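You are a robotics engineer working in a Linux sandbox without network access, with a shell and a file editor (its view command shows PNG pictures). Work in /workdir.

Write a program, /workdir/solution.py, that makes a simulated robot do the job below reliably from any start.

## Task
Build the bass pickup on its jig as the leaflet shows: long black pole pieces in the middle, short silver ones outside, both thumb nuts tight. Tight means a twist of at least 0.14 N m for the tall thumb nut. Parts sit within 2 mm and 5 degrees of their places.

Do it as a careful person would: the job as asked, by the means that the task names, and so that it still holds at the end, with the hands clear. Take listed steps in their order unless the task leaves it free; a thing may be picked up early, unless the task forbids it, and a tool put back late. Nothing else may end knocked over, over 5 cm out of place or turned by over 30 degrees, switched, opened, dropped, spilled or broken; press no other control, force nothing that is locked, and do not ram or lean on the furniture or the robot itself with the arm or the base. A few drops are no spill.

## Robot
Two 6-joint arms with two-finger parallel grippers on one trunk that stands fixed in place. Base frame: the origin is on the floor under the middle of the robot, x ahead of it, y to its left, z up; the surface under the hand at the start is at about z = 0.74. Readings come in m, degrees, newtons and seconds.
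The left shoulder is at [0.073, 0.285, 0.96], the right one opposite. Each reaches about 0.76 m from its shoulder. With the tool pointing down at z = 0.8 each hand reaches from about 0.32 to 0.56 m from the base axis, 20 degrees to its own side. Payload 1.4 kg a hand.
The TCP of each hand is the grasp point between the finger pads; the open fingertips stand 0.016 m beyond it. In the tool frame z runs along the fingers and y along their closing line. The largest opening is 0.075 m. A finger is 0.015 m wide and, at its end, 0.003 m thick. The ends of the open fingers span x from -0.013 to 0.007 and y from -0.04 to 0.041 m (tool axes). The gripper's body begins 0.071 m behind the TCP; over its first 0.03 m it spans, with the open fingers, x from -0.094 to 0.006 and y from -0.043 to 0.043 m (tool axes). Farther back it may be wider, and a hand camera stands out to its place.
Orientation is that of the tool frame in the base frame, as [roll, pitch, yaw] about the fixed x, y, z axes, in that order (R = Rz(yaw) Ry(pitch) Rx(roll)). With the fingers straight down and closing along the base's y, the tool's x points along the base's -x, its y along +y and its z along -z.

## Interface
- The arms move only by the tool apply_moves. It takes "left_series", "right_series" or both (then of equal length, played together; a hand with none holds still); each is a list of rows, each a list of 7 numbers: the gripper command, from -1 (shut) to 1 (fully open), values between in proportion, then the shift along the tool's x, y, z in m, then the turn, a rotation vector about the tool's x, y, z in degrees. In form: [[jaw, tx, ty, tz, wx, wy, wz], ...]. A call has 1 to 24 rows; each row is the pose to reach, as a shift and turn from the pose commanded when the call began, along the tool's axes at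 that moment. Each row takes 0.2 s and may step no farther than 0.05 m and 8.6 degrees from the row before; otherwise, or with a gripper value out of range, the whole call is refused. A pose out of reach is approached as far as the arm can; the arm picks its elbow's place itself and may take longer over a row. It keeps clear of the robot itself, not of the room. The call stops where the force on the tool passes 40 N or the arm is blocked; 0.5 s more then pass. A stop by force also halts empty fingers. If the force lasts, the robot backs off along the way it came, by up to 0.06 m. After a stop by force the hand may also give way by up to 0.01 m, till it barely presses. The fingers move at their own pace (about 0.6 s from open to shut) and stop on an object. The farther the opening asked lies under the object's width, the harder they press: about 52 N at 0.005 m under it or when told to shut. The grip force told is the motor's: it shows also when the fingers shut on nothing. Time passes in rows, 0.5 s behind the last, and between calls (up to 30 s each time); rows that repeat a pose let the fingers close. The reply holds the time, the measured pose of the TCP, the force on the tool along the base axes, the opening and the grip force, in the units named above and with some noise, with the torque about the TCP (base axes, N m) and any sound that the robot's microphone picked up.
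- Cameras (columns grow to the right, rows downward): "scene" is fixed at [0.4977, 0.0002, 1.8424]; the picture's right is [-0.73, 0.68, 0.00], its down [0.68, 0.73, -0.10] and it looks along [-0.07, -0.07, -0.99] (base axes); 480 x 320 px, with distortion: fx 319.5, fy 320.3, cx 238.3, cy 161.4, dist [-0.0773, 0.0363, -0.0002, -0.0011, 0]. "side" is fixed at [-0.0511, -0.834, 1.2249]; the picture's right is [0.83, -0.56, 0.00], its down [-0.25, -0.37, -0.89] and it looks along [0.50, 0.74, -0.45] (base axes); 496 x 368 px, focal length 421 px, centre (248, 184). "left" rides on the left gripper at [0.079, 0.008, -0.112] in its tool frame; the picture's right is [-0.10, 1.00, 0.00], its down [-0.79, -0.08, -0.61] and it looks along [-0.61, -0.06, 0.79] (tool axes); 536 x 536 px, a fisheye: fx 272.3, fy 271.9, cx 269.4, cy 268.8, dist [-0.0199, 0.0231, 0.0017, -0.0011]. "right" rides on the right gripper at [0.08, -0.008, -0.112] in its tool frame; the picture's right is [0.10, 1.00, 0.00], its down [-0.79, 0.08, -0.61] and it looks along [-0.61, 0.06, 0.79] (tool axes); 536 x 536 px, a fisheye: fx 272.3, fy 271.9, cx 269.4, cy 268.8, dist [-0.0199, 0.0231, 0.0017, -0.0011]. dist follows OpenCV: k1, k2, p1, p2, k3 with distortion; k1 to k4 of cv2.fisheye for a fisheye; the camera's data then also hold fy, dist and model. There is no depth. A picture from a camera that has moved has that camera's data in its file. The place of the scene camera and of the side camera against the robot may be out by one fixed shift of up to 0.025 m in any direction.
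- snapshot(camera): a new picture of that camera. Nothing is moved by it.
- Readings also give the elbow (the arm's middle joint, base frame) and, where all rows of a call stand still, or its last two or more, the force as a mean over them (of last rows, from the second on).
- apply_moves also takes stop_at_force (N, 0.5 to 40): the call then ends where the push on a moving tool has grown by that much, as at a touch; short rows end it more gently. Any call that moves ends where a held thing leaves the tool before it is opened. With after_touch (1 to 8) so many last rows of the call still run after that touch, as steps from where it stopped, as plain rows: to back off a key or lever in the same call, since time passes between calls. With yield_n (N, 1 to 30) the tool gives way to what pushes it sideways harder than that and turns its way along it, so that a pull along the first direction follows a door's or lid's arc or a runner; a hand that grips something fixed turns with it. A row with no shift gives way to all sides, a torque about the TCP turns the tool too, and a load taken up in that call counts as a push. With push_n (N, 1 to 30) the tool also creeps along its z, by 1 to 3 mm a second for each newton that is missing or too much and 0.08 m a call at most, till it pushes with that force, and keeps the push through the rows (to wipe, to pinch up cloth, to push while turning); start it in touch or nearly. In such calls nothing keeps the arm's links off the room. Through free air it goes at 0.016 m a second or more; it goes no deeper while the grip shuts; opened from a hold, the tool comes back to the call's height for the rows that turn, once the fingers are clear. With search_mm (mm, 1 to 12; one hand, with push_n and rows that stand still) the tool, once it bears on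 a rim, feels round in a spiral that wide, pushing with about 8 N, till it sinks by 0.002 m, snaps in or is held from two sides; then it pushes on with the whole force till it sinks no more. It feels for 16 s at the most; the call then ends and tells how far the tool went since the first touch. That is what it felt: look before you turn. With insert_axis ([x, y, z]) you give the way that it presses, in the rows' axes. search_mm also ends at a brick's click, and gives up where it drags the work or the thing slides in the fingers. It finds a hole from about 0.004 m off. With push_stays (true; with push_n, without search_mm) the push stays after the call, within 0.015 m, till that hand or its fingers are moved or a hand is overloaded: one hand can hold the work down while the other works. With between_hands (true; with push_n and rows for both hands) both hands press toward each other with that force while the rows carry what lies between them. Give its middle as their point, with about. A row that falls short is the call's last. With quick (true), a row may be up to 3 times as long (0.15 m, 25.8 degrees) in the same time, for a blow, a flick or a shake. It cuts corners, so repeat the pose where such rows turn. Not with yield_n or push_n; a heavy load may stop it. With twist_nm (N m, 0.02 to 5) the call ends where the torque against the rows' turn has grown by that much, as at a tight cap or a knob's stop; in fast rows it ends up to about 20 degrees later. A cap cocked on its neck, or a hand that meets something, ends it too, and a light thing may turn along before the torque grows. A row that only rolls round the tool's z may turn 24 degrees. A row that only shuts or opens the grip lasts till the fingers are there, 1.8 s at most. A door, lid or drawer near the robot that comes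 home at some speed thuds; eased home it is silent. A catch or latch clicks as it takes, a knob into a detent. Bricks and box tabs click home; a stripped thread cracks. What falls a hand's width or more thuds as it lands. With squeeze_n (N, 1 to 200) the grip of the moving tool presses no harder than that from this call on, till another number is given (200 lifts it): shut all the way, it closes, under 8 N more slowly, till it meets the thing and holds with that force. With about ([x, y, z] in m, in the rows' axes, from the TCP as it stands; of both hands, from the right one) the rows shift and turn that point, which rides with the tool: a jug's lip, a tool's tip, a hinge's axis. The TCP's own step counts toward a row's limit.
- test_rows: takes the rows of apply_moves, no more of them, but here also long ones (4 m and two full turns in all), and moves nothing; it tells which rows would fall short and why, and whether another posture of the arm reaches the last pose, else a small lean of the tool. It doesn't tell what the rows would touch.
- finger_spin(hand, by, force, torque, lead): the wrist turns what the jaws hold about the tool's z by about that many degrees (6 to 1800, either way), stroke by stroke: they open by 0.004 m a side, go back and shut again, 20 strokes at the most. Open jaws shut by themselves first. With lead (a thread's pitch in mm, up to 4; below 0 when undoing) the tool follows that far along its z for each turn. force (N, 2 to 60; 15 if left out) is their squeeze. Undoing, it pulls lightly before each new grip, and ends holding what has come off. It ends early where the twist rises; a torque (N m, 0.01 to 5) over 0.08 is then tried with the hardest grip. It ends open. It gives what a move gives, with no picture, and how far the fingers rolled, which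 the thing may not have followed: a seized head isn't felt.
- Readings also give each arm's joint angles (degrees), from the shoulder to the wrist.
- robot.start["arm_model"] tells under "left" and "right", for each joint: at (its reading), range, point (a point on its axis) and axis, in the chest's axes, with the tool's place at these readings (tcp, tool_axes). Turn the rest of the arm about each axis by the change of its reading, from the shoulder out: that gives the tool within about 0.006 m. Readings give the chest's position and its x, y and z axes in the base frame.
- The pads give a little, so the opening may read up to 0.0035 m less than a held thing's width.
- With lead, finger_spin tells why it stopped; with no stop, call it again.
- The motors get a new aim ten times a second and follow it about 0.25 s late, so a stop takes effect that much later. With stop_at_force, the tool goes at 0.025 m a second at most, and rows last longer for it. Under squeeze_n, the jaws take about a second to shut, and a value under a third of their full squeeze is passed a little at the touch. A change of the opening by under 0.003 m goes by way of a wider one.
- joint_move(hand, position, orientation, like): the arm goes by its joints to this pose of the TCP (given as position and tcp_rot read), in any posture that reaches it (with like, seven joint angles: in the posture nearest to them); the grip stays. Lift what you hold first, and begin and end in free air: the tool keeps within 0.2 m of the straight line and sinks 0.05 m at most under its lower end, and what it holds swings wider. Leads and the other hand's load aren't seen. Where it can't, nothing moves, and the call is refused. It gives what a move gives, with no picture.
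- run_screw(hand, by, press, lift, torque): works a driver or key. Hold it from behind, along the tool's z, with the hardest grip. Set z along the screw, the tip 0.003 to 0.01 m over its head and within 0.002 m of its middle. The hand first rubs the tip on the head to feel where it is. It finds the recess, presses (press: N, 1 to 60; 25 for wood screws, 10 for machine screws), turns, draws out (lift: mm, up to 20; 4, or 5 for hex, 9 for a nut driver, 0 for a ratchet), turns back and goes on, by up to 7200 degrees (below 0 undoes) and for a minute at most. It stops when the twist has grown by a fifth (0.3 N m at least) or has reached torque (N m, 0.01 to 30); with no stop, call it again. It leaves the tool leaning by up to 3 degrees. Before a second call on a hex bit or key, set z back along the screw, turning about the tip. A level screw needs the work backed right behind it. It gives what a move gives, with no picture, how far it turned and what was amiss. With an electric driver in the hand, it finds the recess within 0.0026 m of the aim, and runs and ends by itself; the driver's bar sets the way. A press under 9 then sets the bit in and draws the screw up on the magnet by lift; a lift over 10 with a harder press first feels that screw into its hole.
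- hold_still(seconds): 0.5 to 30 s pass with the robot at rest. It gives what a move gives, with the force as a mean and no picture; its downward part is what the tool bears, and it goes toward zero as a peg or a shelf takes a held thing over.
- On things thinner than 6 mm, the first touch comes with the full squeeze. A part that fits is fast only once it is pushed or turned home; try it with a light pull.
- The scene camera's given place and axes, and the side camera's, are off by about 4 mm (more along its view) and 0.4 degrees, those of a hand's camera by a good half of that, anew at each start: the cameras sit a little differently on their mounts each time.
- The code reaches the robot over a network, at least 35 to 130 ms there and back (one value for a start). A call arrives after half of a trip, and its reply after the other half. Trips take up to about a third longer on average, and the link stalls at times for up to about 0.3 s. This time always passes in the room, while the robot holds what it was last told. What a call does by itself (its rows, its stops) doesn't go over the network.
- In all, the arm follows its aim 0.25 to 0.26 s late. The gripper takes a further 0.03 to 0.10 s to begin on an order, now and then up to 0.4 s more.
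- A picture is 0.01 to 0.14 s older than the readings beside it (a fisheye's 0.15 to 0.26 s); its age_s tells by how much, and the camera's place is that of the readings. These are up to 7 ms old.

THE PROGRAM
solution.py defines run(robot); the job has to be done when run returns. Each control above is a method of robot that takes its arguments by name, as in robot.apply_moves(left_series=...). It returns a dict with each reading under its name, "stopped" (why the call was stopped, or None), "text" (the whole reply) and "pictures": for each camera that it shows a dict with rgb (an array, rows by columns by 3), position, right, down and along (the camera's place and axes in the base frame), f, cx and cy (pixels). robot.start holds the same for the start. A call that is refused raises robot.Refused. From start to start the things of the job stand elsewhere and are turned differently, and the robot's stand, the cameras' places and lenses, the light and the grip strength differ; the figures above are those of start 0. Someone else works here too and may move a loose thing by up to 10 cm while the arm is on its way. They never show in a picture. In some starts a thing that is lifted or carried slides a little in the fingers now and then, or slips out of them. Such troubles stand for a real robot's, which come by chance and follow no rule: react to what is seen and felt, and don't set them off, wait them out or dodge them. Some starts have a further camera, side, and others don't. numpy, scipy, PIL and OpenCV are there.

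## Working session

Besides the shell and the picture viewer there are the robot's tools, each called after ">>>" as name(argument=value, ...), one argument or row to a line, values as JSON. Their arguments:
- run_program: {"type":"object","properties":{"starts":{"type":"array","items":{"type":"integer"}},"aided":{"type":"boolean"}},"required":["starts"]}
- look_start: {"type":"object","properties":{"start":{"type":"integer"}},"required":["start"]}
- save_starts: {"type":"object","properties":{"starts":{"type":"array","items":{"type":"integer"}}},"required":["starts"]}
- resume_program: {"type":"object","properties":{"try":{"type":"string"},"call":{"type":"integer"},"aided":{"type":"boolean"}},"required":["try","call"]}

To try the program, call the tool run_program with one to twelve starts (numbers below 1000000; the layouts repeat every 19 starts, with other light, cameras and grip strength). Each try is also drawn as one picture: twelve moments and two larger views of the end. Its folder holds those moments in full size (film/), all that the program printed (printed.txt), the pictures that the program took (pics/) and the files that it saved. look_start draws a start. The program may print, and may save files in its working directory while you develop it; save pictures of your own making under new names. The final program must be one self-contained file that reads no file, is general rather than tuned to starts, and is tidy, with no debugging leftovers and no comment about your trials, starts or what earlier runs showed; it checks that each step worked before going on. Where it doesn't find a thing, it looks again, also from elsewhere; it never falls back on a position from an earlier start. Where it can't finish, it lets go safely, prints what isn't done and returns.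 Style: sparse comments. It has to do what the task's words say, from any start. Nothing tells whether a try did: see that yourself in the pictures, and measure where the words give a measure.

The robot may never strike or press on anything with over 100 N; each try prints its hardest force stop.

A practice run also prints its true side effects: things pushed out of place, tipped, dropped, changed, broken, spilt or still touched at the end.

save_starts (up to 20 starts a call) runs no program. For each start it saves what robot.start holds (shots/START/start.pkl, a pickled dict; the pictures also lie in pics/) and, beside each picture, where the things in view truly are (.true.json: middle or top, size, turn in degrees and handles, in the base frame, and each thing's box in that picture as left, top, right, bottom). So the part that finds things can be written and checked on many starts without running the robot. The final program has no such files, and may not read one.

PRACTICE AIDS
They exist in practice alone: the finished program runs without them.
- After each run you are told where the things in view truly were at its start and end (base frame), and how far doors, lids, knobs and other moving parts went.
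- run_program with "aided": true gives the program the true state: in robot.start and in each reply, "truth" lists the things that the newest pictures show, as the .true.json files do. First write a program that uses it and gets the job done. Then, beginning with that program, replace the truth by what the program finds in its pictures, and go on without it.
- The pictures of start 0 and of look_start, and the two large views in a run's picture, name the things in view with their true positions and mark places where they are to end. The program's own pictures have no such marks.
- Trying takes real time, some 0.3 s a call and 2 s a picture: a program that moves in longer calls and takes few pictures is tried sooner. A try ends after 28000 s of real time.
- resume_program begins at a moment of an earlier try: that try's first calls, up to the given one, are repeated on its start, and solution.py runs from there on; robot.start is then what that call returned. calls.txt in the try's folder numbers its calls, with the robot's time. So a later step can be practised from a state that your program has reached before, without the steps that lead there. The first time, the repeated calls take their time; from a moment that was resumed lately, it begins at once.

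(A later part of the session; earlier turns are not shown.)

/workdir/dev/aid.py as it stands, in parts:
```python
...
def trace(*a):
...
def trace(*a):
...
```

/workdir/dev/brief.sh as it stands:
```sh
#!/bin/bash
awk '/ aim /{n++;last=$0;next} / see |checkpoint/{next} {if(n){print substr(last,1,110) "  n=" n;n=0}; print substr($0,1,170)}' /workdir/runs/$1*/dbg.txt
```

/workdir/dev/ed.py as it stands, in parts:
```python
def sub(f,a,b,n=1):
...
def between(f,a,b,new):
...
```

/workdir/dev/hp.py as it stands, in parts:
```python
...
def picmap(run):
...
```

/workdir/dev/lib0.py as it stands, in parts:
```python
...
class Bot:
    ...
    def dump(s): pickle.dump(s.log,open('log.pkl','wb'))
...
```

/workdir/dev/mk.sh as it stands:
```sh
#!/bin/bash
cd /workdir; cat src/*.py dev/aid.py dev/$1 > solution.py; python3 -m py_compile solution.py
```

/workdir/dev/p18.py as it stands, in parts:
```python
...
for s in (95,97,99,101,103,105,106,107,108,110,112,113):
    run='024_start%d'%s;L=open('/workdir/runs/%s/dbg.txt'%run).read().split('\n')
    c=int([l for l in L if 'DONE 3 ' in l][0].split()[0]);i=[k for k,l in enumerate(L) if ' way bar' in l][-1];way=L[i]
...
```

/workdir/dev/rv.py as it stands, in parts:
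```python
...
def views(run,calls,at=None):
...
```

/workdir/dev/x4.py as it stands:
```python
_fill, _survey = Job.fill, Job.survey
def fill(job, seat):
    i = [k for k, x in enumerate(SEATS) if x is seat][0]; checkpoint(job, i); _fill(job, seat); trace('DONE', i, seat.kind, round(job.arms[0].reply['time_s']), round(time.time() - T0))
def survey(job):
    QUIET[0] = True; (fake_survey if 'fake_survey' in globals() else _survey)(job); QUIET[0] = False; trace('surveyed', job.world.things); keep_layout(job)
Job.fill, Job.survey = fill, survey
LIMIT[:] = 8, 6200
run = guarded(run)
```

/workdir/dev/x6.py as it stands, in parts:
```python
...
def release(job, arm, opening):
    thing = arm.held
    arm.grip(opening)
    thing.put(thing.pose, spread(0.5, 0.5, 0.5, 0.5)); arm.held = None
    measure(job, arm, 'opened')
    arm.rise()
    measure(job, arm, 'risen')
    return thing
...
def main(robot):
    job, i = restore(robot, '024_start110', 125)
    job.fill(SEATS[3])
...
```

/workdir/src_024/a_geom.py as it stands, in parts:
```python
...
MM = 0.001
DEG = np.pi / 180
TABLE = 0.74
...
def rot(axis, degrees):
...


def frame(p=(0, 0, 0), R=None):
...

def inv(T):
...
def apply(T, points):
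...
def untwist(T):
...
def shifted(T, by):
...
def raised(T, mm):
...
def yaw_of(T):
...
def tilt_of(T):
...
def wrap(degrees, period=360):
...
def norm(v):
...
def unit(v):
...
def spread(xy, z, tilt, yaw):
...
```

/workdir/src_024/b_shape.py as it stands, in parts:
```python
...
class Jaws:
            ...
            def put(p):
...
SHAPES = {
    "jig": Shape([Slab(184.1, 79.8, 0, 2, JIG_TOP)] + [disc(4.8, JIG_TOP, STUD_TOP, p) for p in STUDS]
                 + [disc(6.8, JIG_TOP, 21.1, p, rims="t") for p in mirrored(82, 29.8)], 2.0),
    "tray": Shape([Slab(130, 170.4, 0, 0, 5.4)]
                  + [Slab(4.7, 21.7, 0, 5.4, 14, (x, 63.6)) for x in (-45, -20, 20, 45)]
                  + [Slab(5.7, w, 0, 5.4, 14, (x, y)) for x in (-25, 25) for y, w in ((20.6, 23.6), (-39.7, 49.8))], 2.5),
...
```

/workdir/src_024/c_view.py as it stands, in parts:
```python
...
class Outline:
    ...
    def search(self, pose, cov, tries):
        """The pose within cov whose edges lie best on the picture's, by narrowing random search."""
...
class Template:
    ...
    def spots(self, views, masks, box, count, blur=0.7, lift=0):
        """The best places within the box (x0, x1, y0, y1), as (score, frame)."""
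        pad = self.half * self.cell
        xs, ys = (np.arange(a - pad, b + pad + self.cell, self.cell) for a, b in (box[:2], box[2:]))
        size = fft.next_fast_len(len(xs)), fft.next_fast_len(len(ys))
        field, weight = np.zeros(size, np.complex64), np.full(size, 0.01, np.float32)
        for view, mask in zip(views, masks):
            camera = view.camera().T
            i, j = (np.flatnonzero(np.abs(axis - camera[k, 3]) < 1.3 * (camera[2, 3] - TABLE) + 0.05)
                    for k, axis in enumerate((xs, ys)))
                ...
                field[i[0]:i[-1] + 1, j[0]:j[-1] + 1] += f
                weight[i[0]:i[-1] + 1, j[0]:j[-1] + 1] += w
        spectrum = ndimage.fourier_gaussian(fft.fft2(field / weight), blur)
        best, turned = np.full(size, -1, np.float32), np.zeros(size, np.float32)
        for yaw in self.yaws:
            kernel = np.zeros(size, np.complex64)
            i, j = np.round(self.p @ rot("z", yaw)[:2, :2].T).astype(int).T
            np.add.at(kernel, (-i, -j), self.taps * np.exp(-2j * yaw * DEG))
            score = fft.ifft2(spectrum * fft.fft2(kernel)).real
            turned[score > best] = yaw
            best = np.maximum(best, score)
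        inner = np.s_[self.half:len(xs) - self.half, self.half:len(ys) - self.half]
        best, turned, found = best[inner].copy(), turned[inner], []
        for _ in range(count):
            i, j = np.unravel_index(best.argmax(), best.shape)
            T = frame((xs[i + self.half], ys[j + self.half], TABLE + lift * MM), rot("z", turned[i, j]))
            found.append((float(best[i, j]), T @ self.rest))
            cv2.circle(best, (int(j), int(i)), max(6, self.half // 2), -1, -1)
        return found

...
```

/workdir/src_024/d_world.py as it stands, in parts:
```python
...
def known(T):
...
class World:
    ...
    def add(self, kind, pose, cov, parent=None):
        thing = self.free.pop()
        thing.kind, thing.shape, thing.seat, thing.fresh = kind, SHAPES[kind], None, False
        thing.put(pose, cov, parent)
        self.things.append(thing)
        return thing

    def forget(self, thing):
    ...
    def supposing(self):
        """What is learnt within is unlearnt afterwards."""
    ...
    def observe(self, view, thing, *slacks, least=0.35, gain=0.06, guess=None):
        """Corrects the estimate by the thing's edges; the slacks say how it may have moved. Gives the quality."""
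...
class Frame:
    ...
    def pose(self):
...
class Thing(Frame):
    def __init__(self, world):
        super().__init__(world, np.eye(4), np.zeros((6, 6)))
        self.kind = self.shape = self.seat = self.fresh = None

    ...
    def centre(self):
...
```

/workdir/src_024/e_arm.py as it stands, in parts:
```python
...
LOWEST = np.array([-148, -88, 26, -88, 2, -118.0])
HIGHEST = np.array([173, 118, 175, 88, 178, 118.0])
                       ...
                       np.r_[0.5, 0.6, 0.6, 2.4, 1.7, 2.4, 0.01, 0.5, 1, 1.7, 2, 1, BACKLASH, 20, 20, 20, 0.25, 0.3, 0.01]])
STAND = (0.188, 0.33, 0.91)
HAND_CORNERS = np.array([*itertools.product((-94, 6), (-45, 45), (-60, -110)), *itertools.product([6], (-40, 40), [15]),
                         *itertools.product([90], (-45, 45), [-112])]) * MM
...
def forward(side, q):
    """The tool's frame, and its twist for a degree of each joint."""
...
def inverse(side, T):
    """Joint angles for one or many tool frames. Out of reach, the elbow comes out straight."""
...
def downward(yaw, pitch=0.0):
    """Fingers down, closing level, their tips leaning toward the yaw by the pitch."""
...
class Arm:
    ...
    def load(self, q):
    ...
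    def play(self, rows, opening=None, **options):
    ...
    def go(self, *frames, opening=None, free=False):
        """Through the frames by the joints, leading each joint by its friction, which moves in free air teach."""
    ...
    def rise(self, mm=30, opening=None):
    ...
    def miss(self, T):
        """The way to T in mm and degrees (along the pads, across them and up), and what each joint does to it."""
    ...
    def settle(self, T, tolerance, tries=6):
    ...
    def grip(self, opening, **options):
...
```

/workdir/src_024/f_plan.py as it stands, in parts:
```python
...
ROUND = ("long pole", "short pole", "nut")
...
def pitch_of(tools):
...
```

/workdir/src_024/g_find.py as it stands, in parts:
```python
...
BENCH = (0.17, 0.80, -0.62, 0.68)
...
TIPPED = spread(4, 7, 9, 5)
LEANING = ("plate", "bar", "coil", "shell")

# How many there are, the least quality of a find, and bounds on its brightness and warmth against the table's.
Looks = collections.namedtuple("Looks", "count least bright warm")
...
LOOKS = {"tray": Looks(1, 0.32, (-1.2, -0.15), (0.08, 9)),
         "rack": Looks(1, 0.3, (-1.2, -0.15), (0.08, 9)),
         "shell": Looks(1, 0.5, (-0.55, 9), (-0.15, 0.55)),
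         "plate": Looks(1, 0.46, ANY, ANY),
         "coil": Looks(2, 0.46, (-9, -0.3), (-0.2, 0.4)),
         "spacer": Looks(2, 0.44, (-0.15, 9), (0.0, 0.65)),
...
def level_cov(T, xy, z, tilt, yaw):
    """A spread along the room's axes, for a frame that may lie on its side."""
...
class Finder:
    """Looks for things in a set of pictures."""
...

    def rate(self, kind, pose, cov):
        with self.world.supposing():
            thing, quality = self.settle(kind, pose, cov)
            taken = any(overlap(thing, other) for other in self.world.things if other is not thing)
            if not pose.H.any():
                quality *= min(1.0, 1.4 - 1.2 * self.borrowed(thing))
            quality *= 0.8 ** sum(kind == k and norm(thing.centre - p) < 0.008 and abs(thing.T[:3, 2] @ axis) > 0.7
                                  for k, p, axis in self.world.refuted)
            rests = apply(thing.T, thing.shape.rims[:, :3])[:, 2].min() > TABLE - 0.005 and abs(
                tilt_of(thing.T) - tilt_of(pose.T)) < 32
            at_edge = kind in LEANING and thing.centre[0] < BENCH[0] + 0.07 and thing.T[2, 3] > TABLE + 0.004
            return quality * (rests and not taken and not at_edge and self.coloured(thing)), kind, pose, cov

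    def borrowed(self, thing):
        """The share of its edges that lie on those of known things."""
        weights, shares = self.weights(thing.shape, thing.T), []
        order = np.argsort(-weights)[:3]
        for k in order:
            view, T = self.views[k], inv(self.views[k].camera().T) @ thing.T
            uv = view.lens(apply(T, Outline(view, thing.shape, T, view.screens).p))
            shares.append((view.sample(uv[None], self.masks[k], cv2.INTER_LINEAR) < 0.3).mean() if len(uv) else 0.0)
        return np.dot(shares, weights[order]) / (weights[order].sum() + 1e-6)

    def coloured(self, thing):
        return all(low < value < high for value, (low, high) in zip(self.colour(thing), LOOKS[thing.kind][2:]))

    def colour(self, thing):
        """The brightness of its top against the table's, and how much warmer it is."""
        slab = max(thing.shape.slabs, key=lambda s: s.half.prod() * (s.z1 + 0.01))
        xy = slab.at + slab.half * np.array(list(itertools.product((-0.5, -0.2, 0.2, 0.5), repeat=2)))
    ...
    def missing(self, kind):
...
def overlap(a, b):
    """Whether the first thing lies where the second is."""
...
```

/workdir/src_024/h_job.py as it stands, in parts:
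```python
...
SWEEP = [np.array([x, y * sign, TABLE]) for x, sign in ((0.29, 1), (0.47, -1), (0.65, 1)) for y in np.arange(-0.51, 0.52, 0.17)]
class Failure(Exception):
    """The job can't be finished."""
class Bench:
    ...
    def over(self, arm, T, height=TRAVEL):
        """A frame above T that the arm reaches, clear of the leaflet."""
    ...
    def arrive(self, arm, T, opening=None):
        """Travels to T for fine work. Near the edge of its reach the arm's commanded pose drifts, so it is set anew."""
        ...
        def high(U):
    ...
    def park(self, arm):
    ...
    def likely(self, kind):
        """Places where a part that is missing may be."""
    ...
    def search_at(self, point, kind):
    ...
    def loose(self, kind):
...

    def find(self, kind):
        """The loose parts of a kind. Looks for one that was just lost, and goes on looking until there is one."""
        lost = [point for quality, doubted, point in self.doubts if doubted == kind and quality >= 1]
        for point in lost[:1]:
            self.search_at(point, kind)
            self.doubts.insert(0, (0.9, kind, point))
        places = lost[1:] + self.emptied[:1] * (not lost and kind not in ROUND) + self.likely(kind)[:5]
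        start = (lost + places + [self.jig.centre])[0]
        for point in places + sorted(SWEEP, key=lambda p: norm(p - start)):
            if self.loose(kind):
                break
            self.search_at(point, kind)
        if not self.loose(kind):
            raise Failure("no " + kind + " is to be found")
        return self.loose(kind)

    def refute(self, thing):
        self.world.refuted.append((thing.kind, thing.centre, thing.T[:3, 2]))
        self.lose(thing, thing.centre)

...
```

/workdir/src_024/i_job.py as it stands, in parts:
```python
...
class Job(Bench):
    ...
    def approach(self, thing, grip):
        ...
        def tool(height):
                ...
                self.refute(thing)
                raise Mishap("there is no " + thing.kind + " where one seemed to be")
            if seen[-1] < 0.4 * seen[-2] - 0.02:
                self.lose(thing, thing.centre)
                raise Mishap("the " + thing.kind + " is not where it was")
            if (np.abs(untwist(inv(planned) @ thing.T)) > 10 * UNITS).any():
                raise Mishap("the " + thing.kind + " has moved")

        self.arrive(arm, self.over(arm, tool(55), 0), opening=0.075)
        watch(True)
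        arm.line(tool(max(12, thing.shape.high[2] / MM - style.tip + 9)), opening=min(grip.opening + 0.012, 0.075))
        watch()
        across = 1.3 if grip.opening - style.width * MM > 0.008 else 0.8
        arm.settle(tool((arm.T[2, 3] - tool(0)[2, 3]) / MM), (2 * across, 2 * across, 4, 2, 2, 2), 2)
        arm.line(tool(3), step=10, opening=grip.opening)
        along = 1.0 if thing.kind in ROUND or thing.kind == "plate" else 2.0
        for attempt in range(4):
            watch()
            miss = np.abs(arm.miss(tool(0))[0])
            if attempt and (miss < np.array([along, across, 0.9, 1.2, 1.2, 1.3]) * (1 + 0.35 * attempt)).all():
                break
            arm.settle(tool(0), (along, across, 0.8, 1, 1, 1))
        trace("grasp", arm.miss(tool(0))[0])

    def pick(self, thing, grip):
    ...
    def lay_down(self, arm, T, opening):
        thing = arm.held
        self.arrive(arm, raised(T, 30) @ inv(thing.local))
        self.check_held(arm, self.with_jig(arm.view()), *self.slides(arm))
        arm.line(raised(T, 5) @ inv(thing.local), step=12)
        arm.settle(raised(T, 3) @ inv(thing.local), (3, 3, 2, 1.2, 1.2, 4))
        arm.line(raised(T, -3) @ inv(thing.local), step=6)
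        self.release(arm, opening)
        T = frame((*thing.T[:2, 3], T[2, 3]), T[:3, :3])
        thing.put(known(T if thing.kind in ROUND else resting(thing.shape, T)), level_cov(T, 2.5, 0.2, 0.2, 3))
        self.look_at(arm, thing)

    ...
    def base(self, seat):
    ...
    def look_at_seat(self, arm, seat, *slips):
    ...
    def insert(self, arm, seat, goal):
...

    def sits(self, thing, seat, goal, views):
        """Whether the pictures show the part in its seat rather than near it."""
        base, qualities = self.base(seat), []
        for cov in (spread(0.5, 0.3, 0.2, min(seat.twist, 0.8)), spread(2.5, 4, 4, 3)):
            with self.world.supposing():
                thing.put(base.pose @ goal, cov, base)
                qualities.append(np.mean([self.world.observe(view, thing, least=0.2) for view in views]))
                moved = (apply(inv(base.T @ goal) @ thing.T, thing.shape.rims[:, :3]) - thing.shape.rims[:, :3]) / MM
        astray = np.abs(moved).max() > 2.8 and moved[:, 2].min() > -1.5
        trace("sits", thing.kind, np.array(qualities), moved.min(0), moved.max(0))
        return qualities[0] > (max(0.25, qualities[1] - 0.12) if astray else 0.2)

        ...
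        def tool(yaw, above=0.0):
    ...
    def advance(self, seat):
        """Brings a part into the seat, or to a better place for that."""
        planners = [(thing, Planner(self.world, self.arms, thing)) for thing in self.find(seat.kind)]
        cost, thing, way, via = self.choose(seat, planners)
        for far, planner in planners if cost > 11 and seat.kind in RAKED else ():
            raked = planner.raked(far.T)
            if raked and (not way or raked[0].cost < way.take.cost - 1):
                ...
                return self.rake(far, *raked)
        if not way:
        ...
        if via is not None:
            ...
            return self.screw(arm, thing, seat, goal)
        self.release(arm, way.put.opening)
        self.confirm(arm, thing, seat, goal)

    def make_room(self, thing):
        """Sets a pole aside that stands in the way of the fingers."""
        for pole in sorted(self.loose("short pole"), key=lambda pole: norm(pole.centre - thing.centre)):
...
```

View /workdir/v/a.png

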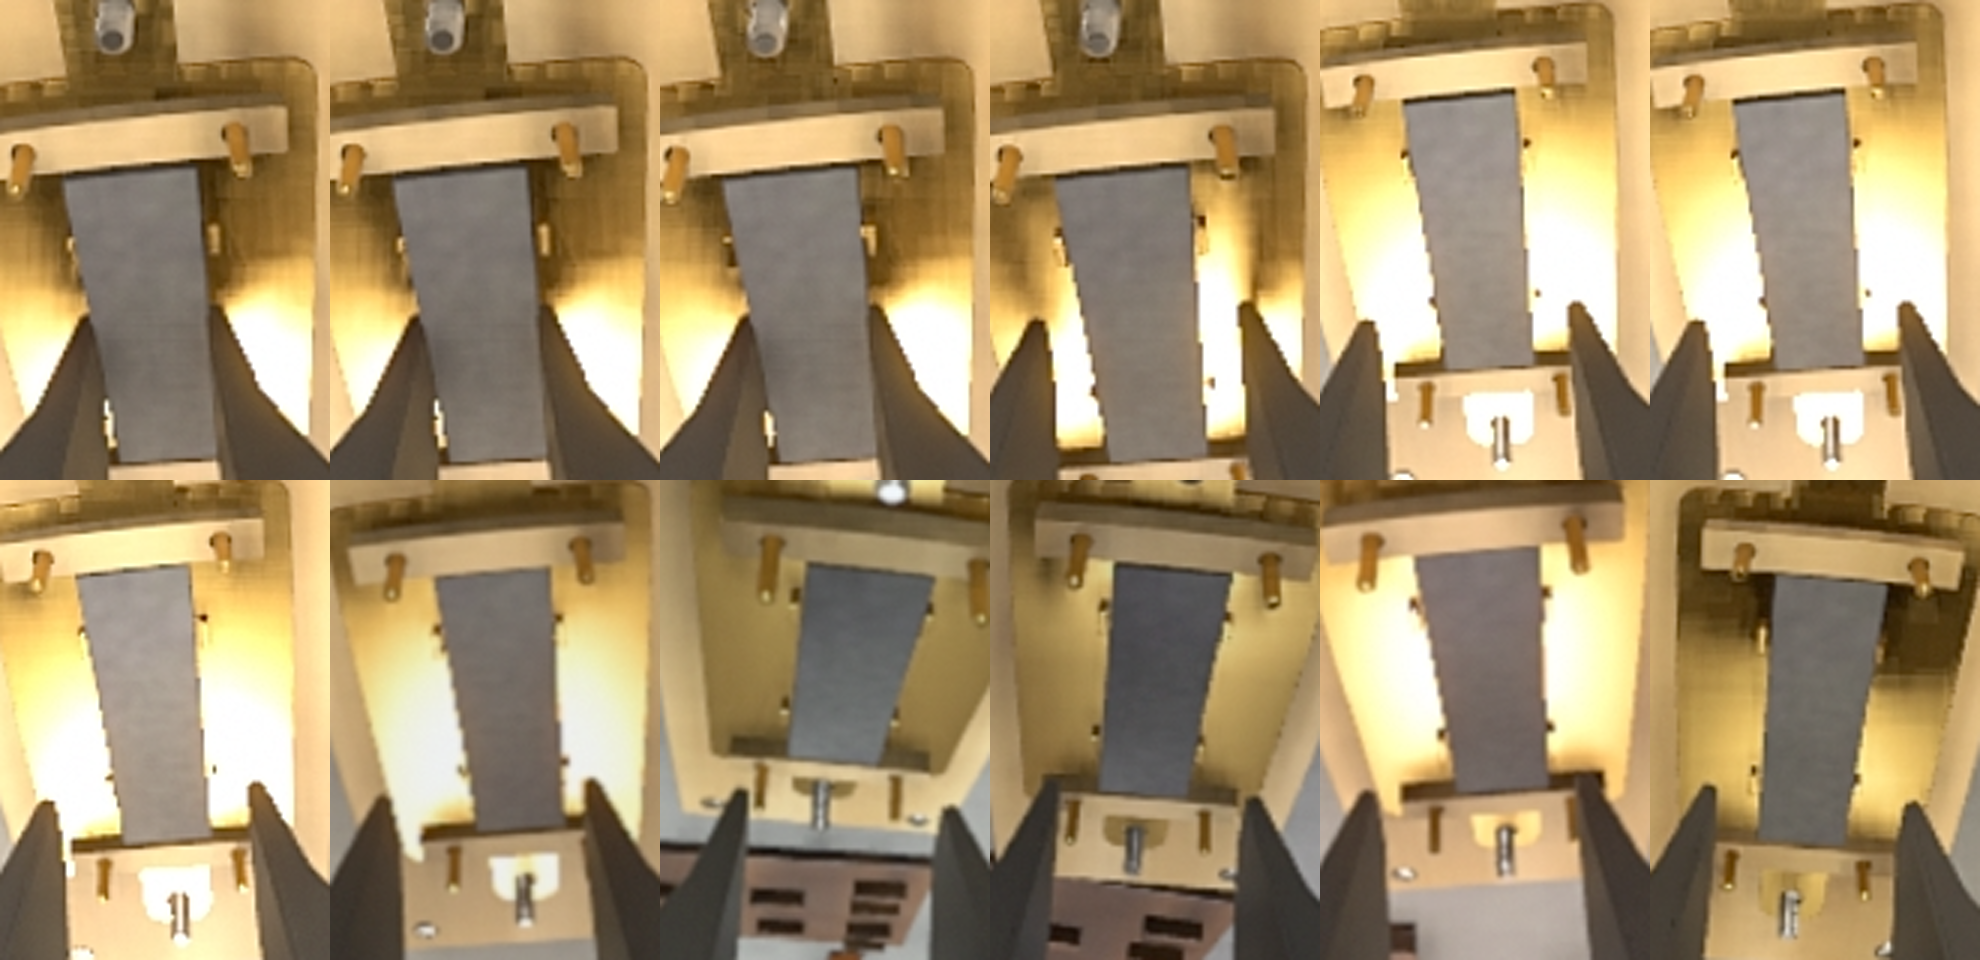

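```bash
cd /workdir/dev; cat > p19.py <<'E'
from rv import *
import re
def test(F,kind,T):
    axis=T[:3,2 if kind in ROUND else 0];sh=SHAPES[kind];length=sh.high[2] if kind in ROUND else 2*sh.high[0]
    out=[]
    for k in (0,1,-1):
        with F.world.supposing(): out.append(F.settle(kind,known(shifted(T,k*length*axis*[1,1,0])),level_cov(T,1,.2,.2,2))[1])
    return np.array(out)
for s in sys.argv[1:]:
    run='024_start'+s;pm=picmap(run);L=open('/workdir/runs/%s/dbg.txt'%run).read().split('\n')
    c=int([l for l in L if 'surveyed' in l][0].split()[0]);calls=[k for k in sorted(pm) if k<=c][-14:]
    job,V=views(run,calls,c);w=job.world;F=Finder(w,V);out=[]
    for t in list(w.things):
        if t.kind in ('bar','coil','spacer','plate') or (t.kind in ROUND and tilt_of(t.T)>45):
            with w.supposing():
                T,kind,name=t.T,t.kind,repr(t);w.forget(t);q=test(F,kind,T);out.append('%s %.2f %.2f %.2f'%(name.split('(')[0] if kind not in ROUND else name,q[0],*(q[1:]/(q[0]+1e-9))))
    print(s,' | '.join(out),flush=True)
E
(python3 p19.py 103 113 95 97 99 101 > /tmp/a.txt & python3 p19.py 105 106 107 108 110 112 > /tmp/b.txt; wait); cat /tmp/a.txt /tmp/b.txt
```

```text
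103 plate 0.72 0.03 0.07 | coil 0.57 0.06 0.07 | coil 0.48 0.11 0.16 | spacer 0.53 0.26 0.73 | spacer 0.61 0.59 0.19 | long pole(212,-365,4.7,-90,90.0) 0.43 1.03 1.05
113 plate 0.68 0.04 0.06 | coil 0.70 0.05 0.05 | coil 0.70 0.16 0.10 | spacer 0.70 0.22 0.64 | spacer 0.74 0.60 0.13 | bar 0.60 0.21 0.24 | long pole(206,572,4.7,-180,90.0) 0.67 0.91 0.95
95 plate 0.68 0.06 0.04 | coil 0.65 0.06 0.20 | coil 0.56 0.07 0.12 | spacer 0.79 0.19 0.55 | spacer 0.73 0.61 0.15 | bar 0.56 0.21 0.26
97 plate 0.66 0.04 0.04 | coil 0.72 0.06 0.11 | spacer 0.70 0.22 0.58 | spacer 0.74 0.50 0.25 | bar 0.62 0.18 0.27
99 plate 0.59 0.11 0.06 | coil 0.68 0.05 0.07 | coil 0.64 0.07 0.15 | spacer 0.65 0.18 0.61 | spacer 0.71 0.51 0.21 | bar 0.61 0.21 0.15
101 plate 0.67 0.04 0.18 | coil 0.59 0.05 0.09 | coil 0.53 0.09 0.15 | spacer 0.76 0.17 0.72 | spacer 0.78 0.68 0.18 | bar 0.51 0.19 0.27
105 plate 0.69 0.04 0.10 | coil 0.67 0.18 0.09 | spacer 0.63 0.14 0.66 | spacer 0.70 0.56 0.17 | bar 0.63 0.11 0.20
106 plate 0.60 0.03 0.06 | coil 0.36 0.27 0.02 | coil 0.58 0.13 0.27 | spacer 0.71 0.15 0.62 | spacer 0.75 0.55 0.13 | bar 0.67 0.15 0.13
107 plate 0.63 0.03 0.04 | coil 0.68 0.05 0.05 | coil 0.64 0.05 0.05 | spacer 0.60 0.18 0.59 | spacer 0.64 0.58 0.19 | bar 0.56 0.21 0.12
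108 plate 0.68 0.04 0.03 | coil 0.63 0.07 0.08 | coil 0.61 0.05 0.06 | spacer 0.72 0.16 0.56 | spacer 0.69 0.55 0.15 | bar 0.68 0.31 0.22
110 plate 0.69 0.04 0.07 | coil 0.73 0.13 0.05 | coil 0.71 0.05 0.09 | spacer 0.75 0.17 0.69 | spacer 0.76 0.64 0.17 | bar 0.71 0.16 0.19 | short pole(299,-175,4.8,-109,90.0) 0.47 0.62 0.29
112 plate 0.54 0.14 0.07 | coil 0.60 0.05 0.05 | coil 0.60 0.05 0.11 | spacer 0.64 0.26 0.62 | spacer 0.67 0.47 0.15 | bar 0.64 0.17 0.16
```

```bash
cd /workdir/dev; cat > x7.py <<'E'
@guarded
def run(robot):
    job = Job(robot); QUIET[0] = True
    arm = job.arms[1]; job.park(job.arms[0])
    arm.go(frame((0.35, -0.3, 0.97), downward(0)), frame((0.4, -0.3, 0.95), downward(0)))
    rng = np.random.default_rng(1); out = []; t0 = time.time()
    here = forward(arm.side, arm.sent)[0]
    while len(out) < 1300 and time.time() - t0 < 480:
        T = frame((rng.uniform(.2, .4), rng.uniform(-.58, .2), rng.choice([.755, .755, .79, .85, .9])), downward(rng.uniform(-180, 180), rng.uniform(-45, 62)))
        q = inverse(arm.side, T)
        if min((q - LOWEST).min(), (HIGHEST - q).min()) < 2: continue
        pts = apply(T, np.vstack([HAND_CORNERS, [-.044, 0, -.2]]))
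        if pts[:, 0].min() > .22 or (pts[:, 0].min() < .12 and rng.random() < .6): continue
        way = [forward(arm.side, arm.sent + (inverse(arm.side, raised(T, 970 - T[2, 3] * 1e3)) - arm.sent) * s)[0] for s in (.5, 1)] + [T]
        rows = [[1.0, *map(float, untwist(inv(here) @ U) / np.array([1] * 3 + [DEG] * 3))] for U in way]
        try: r = robot.r.test_rows(right_series=rows); text = r['text']
        except robot.Refused as e: text = 'REFUSED ' + str(e)
        out.append((T, q, text))
    pickle.dump(out, open('body.pkl', 'wb'))
E
./mk.sh x7.py
```

```text
(no output)
```

>>> run_program(
  starts=[103],
)

```text
start 103: the program ran to its end; ended at 165 s after 1302 calls; force stops 0; side effects: none; picture: runs/026_start103/film.png
truly, at the start (base frame, m): pickup base plate middle [0.311, 0.167, 0.749], turned 93.0 degrees; ferrite bar middle [0.621, 0.228, 0.757], turned 144.0 degrees; maple spacer middle [0.529, 0.227, 0.757], turned 2.0 degrees; pickup coil middle [0.343, 0.096, 0.746], turned 39.0 degrees; maple spacer middle [0.531, 0.162, 0.757], turned 2.0 degrees; pickup coil middle [0.74, 0.236, 0.746], turned 84.0 degrees; short pole piece middle [0.485, -0.224, 0.757], turned -55.0 degrees; long pole piece middle [0.502, -0.249, 0.759], turned -55.0 degrees; long pole piece middle [0.536, -0.298, 0.759], turned -55.0 degrees; short pole piece middle [0.519, -0.273, 0.757], turned -55.0 degrees; short pole piece middle [0.53, -0.229, 0.757], turned -55.0 degrees; long pole piece middle [0.675, -0.022, 0.754], turned -24.0 degrees; long pole piece middle [0.547, -0.254, 0.759], turned -55.0 degrees; short pole piece middle [0.564, -0.279, 0.757], turned -55.0 degrees; pickup shell middle [0.395, -0.105, 0.751],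 turned -179.0 degrees; tall thumb nut middle [0.623, -0.305, 0.754], turned 143.0 degrees
truly, at the end (base frame, m): pickup base plate middle [0.311, 0.167, 0.749], turned 93.0 degrees; ferrite bar middle [0.621, 0.228, 0.757], turned 144.0 degrees; maple spacer middle [0.529, 0.227, 0.757], turned 2.0 degrees; pickup coil middle [0.343, 0.096, 0.746], turned 39.0 degrees; maple spacer middle [0.531, 0.162, 0.757], turned 2.0 degrees; pickup coil middle [0.74, 0.236, 0.746], turned 84.0 degrees; short pole piece middle [0.485, -0.224, 0.757], turned -55.0 degrees; long pole piece middle [0.502, -0.249, 0.759], turned -55.0 degrees; long pole piece middle [0.536, -0.298, 0.759], turned -55.0 degrees; short pole piece middle [0.519, -0.273, 0.757], turned -55.0 degrees; short pole piece middle [0.53, -0.229, 0.757], turned -55.0 degrees; long pole piece middle [0.675, -0.022, 0.754], turned -24.0 degrees; long pole piece middle [0.547, -0.254, 0.759], turned -55.0 degrees; short pole piece middle [0.564, -0.279, 0.757], turned -55.0 degrees; pickup shell middle [0.395, -0.105, 0.751], turned -179.0 degrees; tall thumb nut middle [0.623, -0.305, 0.754], turned 143.0 degrees
```

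```bash
cd /workdir/dev; cat > p20.py <<'E'
from hp import *
import collections
D=pickle.load(open('/workdir/runs/026_start103/body.pkl','rb'))
print(collections.Counter(re.sub(r'[-\d.]+','#',t)[:170] for _,_,t in D).most_common(8))
def cls(t):
    rows=re.findall(r"rows? ([\d to,and]+): ([^;(]*)",t)
    return t
for T,q,t in D[:400:60]: print(T[:3,3],t[:300])
E
python3 p20.py
```

```text
[('every row is in reach', 898), ("right hand would fall short: row # (row #: the arm would meet the robot's body; short by # m and # degrees; no clear posture reaches the last pose from here; it does with", 172), ('right hand would fall short: row # (row #: joint # at its end (# is at the shoulder); short by # m and # degrees; another posture of the arm reaches the last pose)', 82), ("right hand would fall short: row # (row #: the arm would meet the robot's body; short by # m and # degrees; no clear posture reaches the last pose from here)", 42), ('right hand would fall short: row #, #, # (row #: joint # at its end (# is at the shoulder); short by # m and # degrees; another posture of the arm reaches the last pose)', 28), ('right hand would fall short: row #, # (row #: joint # at its end (# is at the shoulder); short by # m and # degrees; another posture of the arm reaches the last pose)', 25), ('right hand would fall short: row #, # (row #: joint # at its end (# is at the shoulder); short by # m and # degrees; no clear posture reaches the last pose from here; it ', 18), ("right hand would fall short: row # (row #: the arm would meet the robot's body; short by # m and # degrees; another posture of the arm reaches the last pose)", 17)]
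[0.3024 0.1614 0.755 ] right hand would fall short: row 2 (row 2: joint 4 at its end (1 is at the shoulder); short by 0.064 m and 19.0 degrees; another posture of the arm reaches the last pose)
[ 0.2469 -0.022   0.755 ] every row is in reach
[ 0.2524 -0.1901  0.755 ] right hand would fall short: row 3 (row 3: the arm would meet the robot's body; short by 0.023 m and 0.0 degrees; no clear posture reaches the last pose from here; it does with the tool turned by [-11.0, 10.0, 0.0] degrees about the base axes)
[ 0.3307 -0.0244  0.79  ] every row is in reach
[ 0.3432 -0.1233  0.9   ] every row is in reach
[ 0.3279 -0.3187  0.79  ] every row is in reach
[ 0.2256 -0.1566  0.85  ] right hand would fall short: row 3 (row 3: the arm would meet the robot's body; short by 0.085 m and 0.0 degrees; no clear posture reaches the last pose from here; it does with the tool turned by [-11.0, 7.0, -7.0] degrees about the base axes)
```

```bash
cd /workdir/dev; cat > p21.py <<'E'
from hp import *
D=pickle.load(open('/workdir/runs/026_start103/body.pkl','rb'))
D=[(T,q,'body' in t,t) for T,q,t in D if t.startswith('every') or ("row 3 (row 3: the arm would meet" in t)]
T=np.array([d[0] for d in D]);bad=np.array([d[2] for d in D]);print(len(D),bad.sum())
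def clear(P,S):
    x,y,z=np.moveaxis(T[:,:3,:3]@(np.array(P)*MM).T+T[:,:3,3:],-2,0)
    return np.max([x-S[0],np.abs(y)-S[1],z-S[2]],0).min(-1)
def rep(name,c):
    print(name,'missed',(bad&(c>.002)).sum(),'worst %.0f'%(c[bad].max()*1e3),'needless',(~bad&(c<=.002)).sum(),'needless by>10mm',(~bad&(c<=-.008)).sum())
H=HAND_CORNERS/MM
rep('old',clear(H,STAND))
for sy in (.42,.45,.48):
    rep('y%.2f'%sy,clear(H,(.188,sy,.91)))
    for z,r in ((-166,30),(-200,30),(-166,40)):
        rep('  wrist %d %d'%(z,r),clear(np.vstack([H,list(itertools.product((-44-r,-44+r),(-r,r),[z]))]),(.188,sy,.91)))
c=clear(H,(.188,.45,.91))
for i in np.flatnonzero(bad&(c>.002)): print((T[i,:3,3]*1e3).round(),round(pitch_of(T[i])),round(wrap(yaw_of(T[i])+180)),round(c[i]*1e3),D[i][3][79:112])
E
python3 p21.py | head -70
```

```text
1129 231
old missed 29 worst 89 needless 234 needless by>10mm 142
y0.42 missed 8 worst 22 needless 285 needless by>10mm 175
  wrist -166 30 missed 8 worst 22 needless 286 needless by>10mm 177
  wrist -200 30 missed 8 worst 22 needless 288 needless by>10mm 178
  wrist -166 40 missed 8 worst 22 needless 286 needless by>10mm 179
y0.45 missed 2 worst 5 needless 309 needless by>10mm 191
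  wrist -166 30 missed 2 worst 5 needless 310 needless by>10mm 193
  wrist -200 30 missed 2 worst 5 needless 313 needless by>10mm 194
  wrist -166 40 missed 2 worst 5 needless 311 needless by>10mm 195
y0.48 missed 0 worst -6 needless 327 needless by>10mm 205
  wrist -166 30 missed 0 worst -6 needless 328 needless by>10mm 207
  wrist -200 30 missed 0 worst -6 needless 331 needless by>10mm 208
  wrist -166 40 missed 0 worst -6 needless 330 needless by>10mm 209
[ 281. -425.  755.] -38 -143 5  short by 0.098 m and 0.0 degrees
[ 217. -460.  755.] 19 -145 4  short by 0.062 m and 0.0 degrees
```

```bash
cd /workdir/dev; cat ed.py; cat > e30.py <<'E'
from ed import *
sub('e_arm','STAND = (0.188, 0.33, 0.91)','STAND = (0.188, 0.47, 0.91)')
sub('c_view','''            score = fft.ifft2(spectrum * fft.fft2(kernel)).real
''','''            score = fft.ifft2(spectrum * fft.fft2(kernel)).real
            length = np.round(np.ptp(self.p[:, 0]) * rot("z", yaw)[:2, 0]).astype(int)
            score -= np.minimum(np.roll(score, length, (0, 1)), np.roll(score, -length, (0, 1))).clip(0)
''')
sub('c_view','''"""The best places within the box (x0, x1, y0, y1), as (score, frame)."""''','''"""The best places within the box (x0, x1, y0, y1), as (score, frame). Edges that run on both ways don't count."""''')
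between('g_find','    def rate(self','    def borrowed(','''    def rate(self, kind, pose, cov):
        with self.world.supposing():
            thing, quality = self.settle(kind, pose, cov)
            rating = quality * self.plausible(thing, pose.T) * 0.8 ** sum(
                kind == k and norm(thing.centre - p) < 0.008 and abs(thing.T[:3, 2] @ axis) > 0.7
                for k, p, axis in self.world.refuted)
            if not pose.H.any():
                rating *= min(1.0, 1.4 - 1.2 * self.borrowed(thing))
            T = thing.T
        if rating > 0.2 and not pose.H.any() and self.beyond_ends(kind, T) > 1.15 * quality:
            rating = 0.0
        return rating, kind, pose, cov

    def plausible(self, thing, sought):
        taken = any(overlap(thing, other) for other in self.world.things if other is not thing)
        sunk = apply(thing.T, thing.shape.rims[:, :3])[:, 2].min() < TABLE - 0.005
        on_rim = thing.kind in LEANING and thing.centre[0] < BENCH[0] + 0.07 and thing.T[2, 3] > TABLE + 0.004
        return not (taken or sunk or on_rim) and abs(tilt_of(thing.T) - tilt_of(sought)) < 32 and self.coloured(thing)

    def beyond_ends(self, kind, T):
        """How well a slim part fits beyond its two ends, as it does on the table's rim."""
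        length = SHAPES[kind].high[2] * T[:3, 2] if kind in ROUND else SHAPES[kind].high[0] * 2 * T[:3, 0]
        total = 0.0
        for sign in (1, -1) if kind in SLIM and abs(unit(length)[2]) < 0.5 else ():
            with self.world.supposing():
                total += self.settle(kind, known(shifted(T, sign * length)), level_cov(T, 1, 0.2, 0.2, 2))[1]
        return total

''')
sub('g_find','LEANING = ("plate", "bar", "coil", "shell")\n','LEANING = ("plate", "bar", "coil", "shell")\nSLIM = ("spacer", "bar", "coil", "long pole", "short pole")\n')
sub('d_world','thing.kind, thing.shape, thing.seat, thing.fresh = kind, SHAPES[kind], None, False','thing.kind, thing.shape, thing.seat, thing.fresh, thing.missed = kind, SHAPES[kind], None, False, 0')
sub('d_world','self.kind = self.shape = self.seat = self.fresh = None','self.kind = self.shape = self.seat = self.fresh = self.missed = None')
between('h_job','    def find(self, kind):','    def refute(','''    def search_until_found(self, points, kind):
        for point in points:
            if not self.loose(kind):
                self.search_at(point, kind)

    def find(self, kind):
        """The loose parts of a kind. Looks for one that was just lost, and goes on looking until there is one."""
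        for thing in self.loose(kind):
            if thing.missed > 2:
                self.refute(thing)
        lost = [point for quality, doubted, point in self.doubts if doubted == kind and quality >= 1]
        for point in lost[:1]:
            self.search_at(point, kind)
            self.doubts.insert(0, (0.9, kind, point))
        places = lost[1:] + self.emptied[:1] * (not lost and kind not in ROUND) + self.likely(kind)[:5]
        start = (lost + places + [self.jig.centre])[0]
        self.search_until_found(places + sorted(SWEEP, key=lambda p: norm(p - start)), kind)
        if not self.loose(kind):
            refuted, self.world.refuted = self.world.refuted, []
            self.search_until_found([point for doubted, point, _ in refuted if doubted == kind] + places, kind)
        if not self.loose(kind):
            raise Failure("no " + kind + " is to be found")
        return self.loose(kind)

''')
sub('i_job','''        self.arrive(arm, self.over(arm, tool(55), 0), opening=0.075)
''','''        thing.missed += 1
        self.arrive(arm, self.over(arm, tool(55), 0), opening=0.075)
''')
sub('i_job','''        trace("grasp", arm.miss(tool(0))[0])
''','''        thing.missed = 0
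        trace("grasp", arm.miss(tool(0))[0])
''')
sub('i_job','''        arm.held = None
        arm.rise()
        return thing
''','''        arm.held = None
''')
sub('i_job','''        self.release(arm, opening)
        T = frame(''','''        self.release(arm, opening)
        arm.rise()
        T = frame(''')
sub('i_job','''        self.release(arm, way.put.opening)
''','''        self.release(arm, way.put.opening)
        if seat.kind == "bar":
            self.centre(arm, thing, seat, goal)
        arm.rise()
''')
sub('i_job','''    def sits(self''','''    def centre(self, arm, bar, seat, goal):
        """The bar has play between the spacers. The open fingers round it take it again to slide it to their middle."""
        plate, opening = self.base(seat), arm.opening
        for attempt in range(4):
            view = self.look_at_seat(arm, seat)
            bar.put(plate.pose @ goal, spread(1.2, 0.05, 0.05, 1), plate)
            quality = self.world.observe(view, bar)
            off = (inv(goal) @ bar.local)[0, 3]
            trace("centre", quality, off / MM)
            if quality < 0.4 or abs(off) < (0.6 + 0.15 * attempt) * MM:
                return
            arm.play([arm.sent] * 4, 0.0)
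            arm.settle(shifted(arm.T, -off * bar.T[:3, 0]), (0.4, 0.6, 0.8, 0.8, 0.8, 0.8), 3)
            arm.grip(opening)

    def sits(self''')
E
python3 e30.py; grep -n "release(" ../src/*.py; cat rep.py | head -20
```

```text
def sub(f,a,b,n=1):
    f=f if '/' in f else '/workdir/src/'+f
    s=open(f).read(); assert s.count(a)>=1,(f,a); open(f,'w').write(s.replace(a,b) if n==0 else s.replace(a,b,n))
def between(f,a,b,new):
    f=f if '/' in f else '/workdir/src/'+f
    s=open(f).read(); i=s.index(a); j=s.index(b,i+1) if b else len(s); open(f,'w').write(s[:i]+new+s[j:])
../src/i_job.py:123:    def release(self, arm, opening):
../src/i_job.py:138:        self.release(arm, opening)
../src/i_job.py:453:        self.release(arm, way.put.opening)
# replays recorded replies: from rep import *; robot=Replay(dir)
import pickle,os,sys,glob,time,json,numpy as np
G={'__name__':'sol'};exec(open('/workdir/solution.py').read(),G);globals().update({k:v for k,v in G.items() if not k.startswith('__')})
def records(run):
    d=glob.glob('/workdir/runs/'+run)[0]
    return pickle.load(open(d+'/start.pkl','rb')),[pickle.load(open(f,'rb')) for f in sorted(glob.glob(d+'/rec/*.pkl'))]
class Stub:
    def __init__(s,start): s.start=start
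def replay_views(run):
    """yields (job, arm, view) for each hand picture"""
    start,rec=records(run);job=Job(Stub(start))
    for arm in job.arms: arm.find_mount(arm.view(start['pictures'][arm.name]))
    for name,r in rec:
        if name!='snapshot':
            for arm in job.arms:
                q=np.array(r[arm.name+'_joint angles'])[[0,1,3,4,5,6]]
                if np.abs(q-arm.q).max()>0.3: arm.take(r)
        else:
            for arm in job.arms:
                if arm.name in r['pictures']: yield job,arm,arm.view(r['pictures'][arm.name])Traceback (most recent call last):
  File "/workdir/dev/e30.py", line 2, in <module>
    sub('e_arm','STAND = (0.188, 0.33, 0.91)','STAND = (0.188, 0.47, 0.91)')
    ~~~^^^^^^^^^^^^^^^^^^^^^^^^^^^^^^^^^^^^^^^^^^^^^^^^^^^^^^^^^^^^^^^^^^^^^
  File "/workdir/dev/ed.py", line 3, in sub
    s=open(f).read(); assert s.count(a)>=1,(f,a); open(f,'w').write(s.replace(a,b) if n==0 else s.replace(a,b,n))
      ~~~~^^^
FileNotFoundError: [Errno 2] No such file or directory: '/workdir/src/e_arm'
```

```bash
cd /workdir/dev; sed -i -E "s/(sub|between)\('([a-i]_[a-z]+)'/\1('\2.py'/" e30.py; sed -i 's/shifted(arm.T, -off \* bar.T/shifted(arm.T, -0.8 * off * bar.T/' e30.py; python3 e30.py && ./mk.sh x4.py && cat > p22.py <<'E'
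from rv import *
for s in sys.argv[1:]:
    run='024_start'+s;pm=picmap(run);L=open('/workdir/runs/%s/dbg.txt'%run).read().split('\n')
    c=int([l for l in L if 'surveyed' in l][0].split()[0]);calls=[k for k in sorted(pm) if k<=31]
    job,V=views(run,calls,c);w=job.world;old=[(t.kind,t.T) for t in w.things]
    for t in list(w.things):
        if t.kind not in ('jig','leaflet') and t in w.things: w.forget(t)
    G['trace']=lambda *a:None
    t0=time.time();F=Finder(w,V);F.search()
    same=lambda k,T,t:t.kind==k and norm(t.T[:3,3]-T[:3,3])<.03 and (norm(t.centre-apply(T,t.shape.middle))<.005)
    print(s,'%.0fs'%(time.time()-t0),'new',[t for t in w.things if not any(same(k,T,t) for k,T in old)],'gone',[(k,(T[:3,3]*1e3).round()) for k,T in old if not any(same(k,T,t) for t in w.things)],
      'missing',[k for k in LOOKS if F.missing(k)],'doubts',[(round(q,2),k,(p[:2]*1e3).round()) for q,k,p in sorted(F.doubts,key=lambda d:-d[0]) if F.missing(k)][:6],flush=True)
E
(python3 p22.py 103 113 95 97 99 101 > /tmp/a.txt 2>&1 & python3 p22.py 105 106 107 108 110 112 > /tmp/b.txt 2>&1; wait); cat /tmp/a.txt /tmp/b.txt | sed 's/np.float64//g; s/array//g'
```

```text
103 49s new [bar(621,229,13.6,144,14.6), long pole(675,-22,0.1,-0,0.2)] gone [('long pole', ([ 212., -365.,  745.]))] missing [] doubts []
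113 51s new [] gone [('long pole', ([206., 572., 745.]))] missing ['long pole'] doubts [((0.21), 'long pole', ([ 338., -344.]))]
95 60s new [] gone [] missing [] doubts []
97 46s new [] gone [] missing ['coil'] doubts [((0.24), 'coil', ([ 374., -246.]))]
99 48s new [] gone [('nut', ([ 448., -351.,  740.]))] missing ['nut'] doubts [((0.24), 'nut', ([ 536., -199.])), ((0.2), 'nut', ([ 548., -224.]))]
101 72s new [] gone [('nut', ([ 292., -207.,  740.])), ('long pole', ([310., -54., 745.]))] missing ['nut', 'long pole'] doubts [((0.33), 'long pole', ([310., -53.])), ((0.3), 'nut', ([472., -29.])), ((0.29), 'nut', ([ 294., -192.])), ((0.21), 'nut', ([568., 246.]))]
105 45s new [] gone [] missing ['coil'] doubts [((0.38), 'coil', ([604.,  32.])), ((0.38), 'coil', ([674.,  64.]))]
106 72s new [coil(396,168,0.3,78,0.1)] gone [('coil', ([393., 149., 741.]))] missing [] doubts []
107 46s new [] gone [] missing [] doubts []
108 45s new [] gone [] missing [] doubts []
110 51s new [] gone [] missing [] doubts []
112 65s new [] gone [] missing [] doubts []
```

```bash
cd /workdir/dev; for s in 99 101 97 105; do echo == $s; awk '/surveyed/{exit} /nut|search_at|coil/{print substr($0,1,110)}' ../runs/024_start$s/dbg.txt; done; for s in 97 105 106 108; do echo == $s; ./brief.sh 024_start$s | grep -E "search_at|MISHAP|rake|^ *[0-9]{3} +found" | tail -n +1 | cut -c1-130 | head -12; done
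```

```text
== 99
  31   found coil(352,248,0.1,63,0.1) 0.71 -0.7932512 0.024361193
  31   found coil(617,247,0.1,83,0.1) 0.63 -1.1805185 0.15003574
  31   found nut(404,-400,-0.0,-0,0.0) 0.64 0.08077022 0.5884654
  31 search_at [ 0.56 -0.25  0.74] nut
  35   found nut(448,-351,0.0,0,0.1) 0.67 -0.25706464 0.89010775
== 101
  32   found coil(516,428,0.2,151,0.1) 0.59 -1.0537214 0.08833563
  32   found coil(641,478,0.0,22,1.0) 0.53 -1.2154642 0.11182487
  32   found nut(478,-48,0.1,0,0.0) 0.66 -0.21530013 0.864863
  32   found nut(293,-207,-0.0,-0,0.0) 0.53 0.19103968 0.56055117
  32 search_at [ 0.33 -0.07  0.75] long pole
== 97
  31   found coil(484,311,0.1,23,0.1) 0.72 -0.9082524 0.0036552548
  31   found nut(460,-397,-0.1,-0,0.0) 0.69 -0.30890223 0.8795918
  31   found nut(507,-386,-0.1,-0,0.3) 0.66 -0.20839588 0.86212873
== 105
  31   found coil(640,48,-0.2,24,0.1) 0.62 -1.1865858 0.118573666
  31   found nut(494,-308,-0.2,0,0.1) 0.71 -0.1646492 0.8505676
  31   found nut(431,-325,-0.1,0,0.0) 0.62 -0.066251956 0.8588853
  31 search_at [0.67 0.06 0.75] coil
  36 search_at [0.6  0.03 0.75] coil
== 97
  47 MISHAP stopped in row 11 (left hand): the held thing left the tool
  47 search_at [0.5  0.05 0.84] plate
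  51 search_at [0.5  0.05 0.84] plate
  55 search_at [ 0.47 -0.    0.74] plate
  59 search_at [0.47 0.17 0.74] plate
== 105
  31 search_at [0.67 0.06 0.75] coil
  36 search_at [0.6  0.03 0.75] coil
 156 rake coil(640,48,-0.2,24,0.1) left 1.91 [-37.53  85.09   0.  ] [611.49 121.94] -14.64
 173 raked [-7.32  1.22 -2.92 -0.24  1.7   0.7 ]
 212 search_at [ 0.37 -0.    0.76] coil
 217   found coil(341,-10,1.0,33,2.1) 0.59 -0.8848165 0.039153606
 889 MISHAP stopped in row 4 (left hand): the held thing left the tool
== 106
 225 MISHAP the coil has moved
 580 rake shell(601,-234,0.4,105,0.1) right 0.95 [-80.06 -21.89   0.  ] [ 530.23 -260.87] 119.26
 592 raked [-5.48 -3.2  -1.02  0.    1.32  0.16]
== 108
 507 MISHAP the short pole has swung in the fingers
```

```bash
cd /workdir/dev; ./brief.sh 024_start105 | awk '$1>=868' | cut -c1-150 | head -60; cp ../solution.py /tmp/new.py; cat ../src_024/*.py aid.py x4.py > ../solution.py; python3 p22.py 101 | sed 's/np.float64//g; s/array//g'; cp /tmp/new.py ../solution.py
```

```text
 869 nut 0.59 2.55
 873 turned 0.0 2.46 False False 0
 876 nut 0.54 2.47
 881 wind None lag [-0.12  0.62 -0.54  0.58 -0.23 -0.24] 0.04 0.04 18.5
 881 turned 135.5 2.17 True False 0
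 884 nut 0.53 1.69
 888   ! apply_moves stopped in row 4 (left hand): the held thing left the tool; the commanded pose is now the measured one ['stopped in row 4 (left h
 889 MISHAP stopped in row 4 (left hand): the held thing left the tool
 890 way nut(500,81,26.3,90,1.1) <left w20@0 p20 y-105 o34 c0.2> <left w20@0 p20 y-75 o34 c0.5> False
 903 grasp [ 0.05 -1.31  0.07 -0.15 -0.18 -0.33]
 904 width 18.2
 911 aim [-0.56  0.32 -7.15 -0.38  1.15  0.46] [-2.65  2.87  4.85  0.81 -0.56 -0.05]  n=1
 913 tap [-0.31  0.3  -7.53 -0.49  1.06  0.45] True
 914 lowered [-0.41  0.34  1.06 -0.37  0.63  0.15]
 914 strokes -187.5 -52.5
 915 wind None lag [-0.07  0.29 -0.56  0.64 -0.27 -0.03] 0.03 0.04 18.3
 915 turned 113.02 5.95 True False 0
 918 nut 0.58 1.52
 921 wind None lag [-0.07  0.85 -0.43  0.14 -0.55 -0.27] 0.03 0.05 18.4
 921 turned 134.87 2.99 True False 0
 925   ! apply_moves stopped in row 19 (left hand): the torque grew by the amount asked; the commanded pose is now the measured one ['stopped in row 1
 926 wind stopped in row 19 (left hand): the torque grew by the amount lag [-0.32  2.13 -2.47  3.34 -1.34 -7.95] -0.01 -0.01 18.1
 926 turned 128.0 2.71 True True 0
 929 nut 0.54 1.27
 932 wind None lag [ 0.23 -0.73  1.09 -1.66  0.73 -1.76] 0.19 0.19 18.4
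 933 wind None lag [ 0.14 -0.61  0.85 -1.5   0.41 -2.02] 0.24 0.24 18.4
 934 wind None lag [ 0.09 -0.64  0.91 -1.59  0.19 -2.26] 0.3 0.3 18.4
 934 turned 6.93 1.83 True True 1
 937 nut 0.57 1.15
 938 DONE 16 nut 1554 4757
 942 cpu 223.95 real 4763.02
101 46s new [] gone [('nut', ([ 292., -207.,  740.])), ('long pole', ([310., -54., 745.]))] missing ['nut', 'long pole'] doubts [((0.33), 'long pole', ([310., -53.])), ((0.29), 'nut', ([ 294., -192.]))]
```

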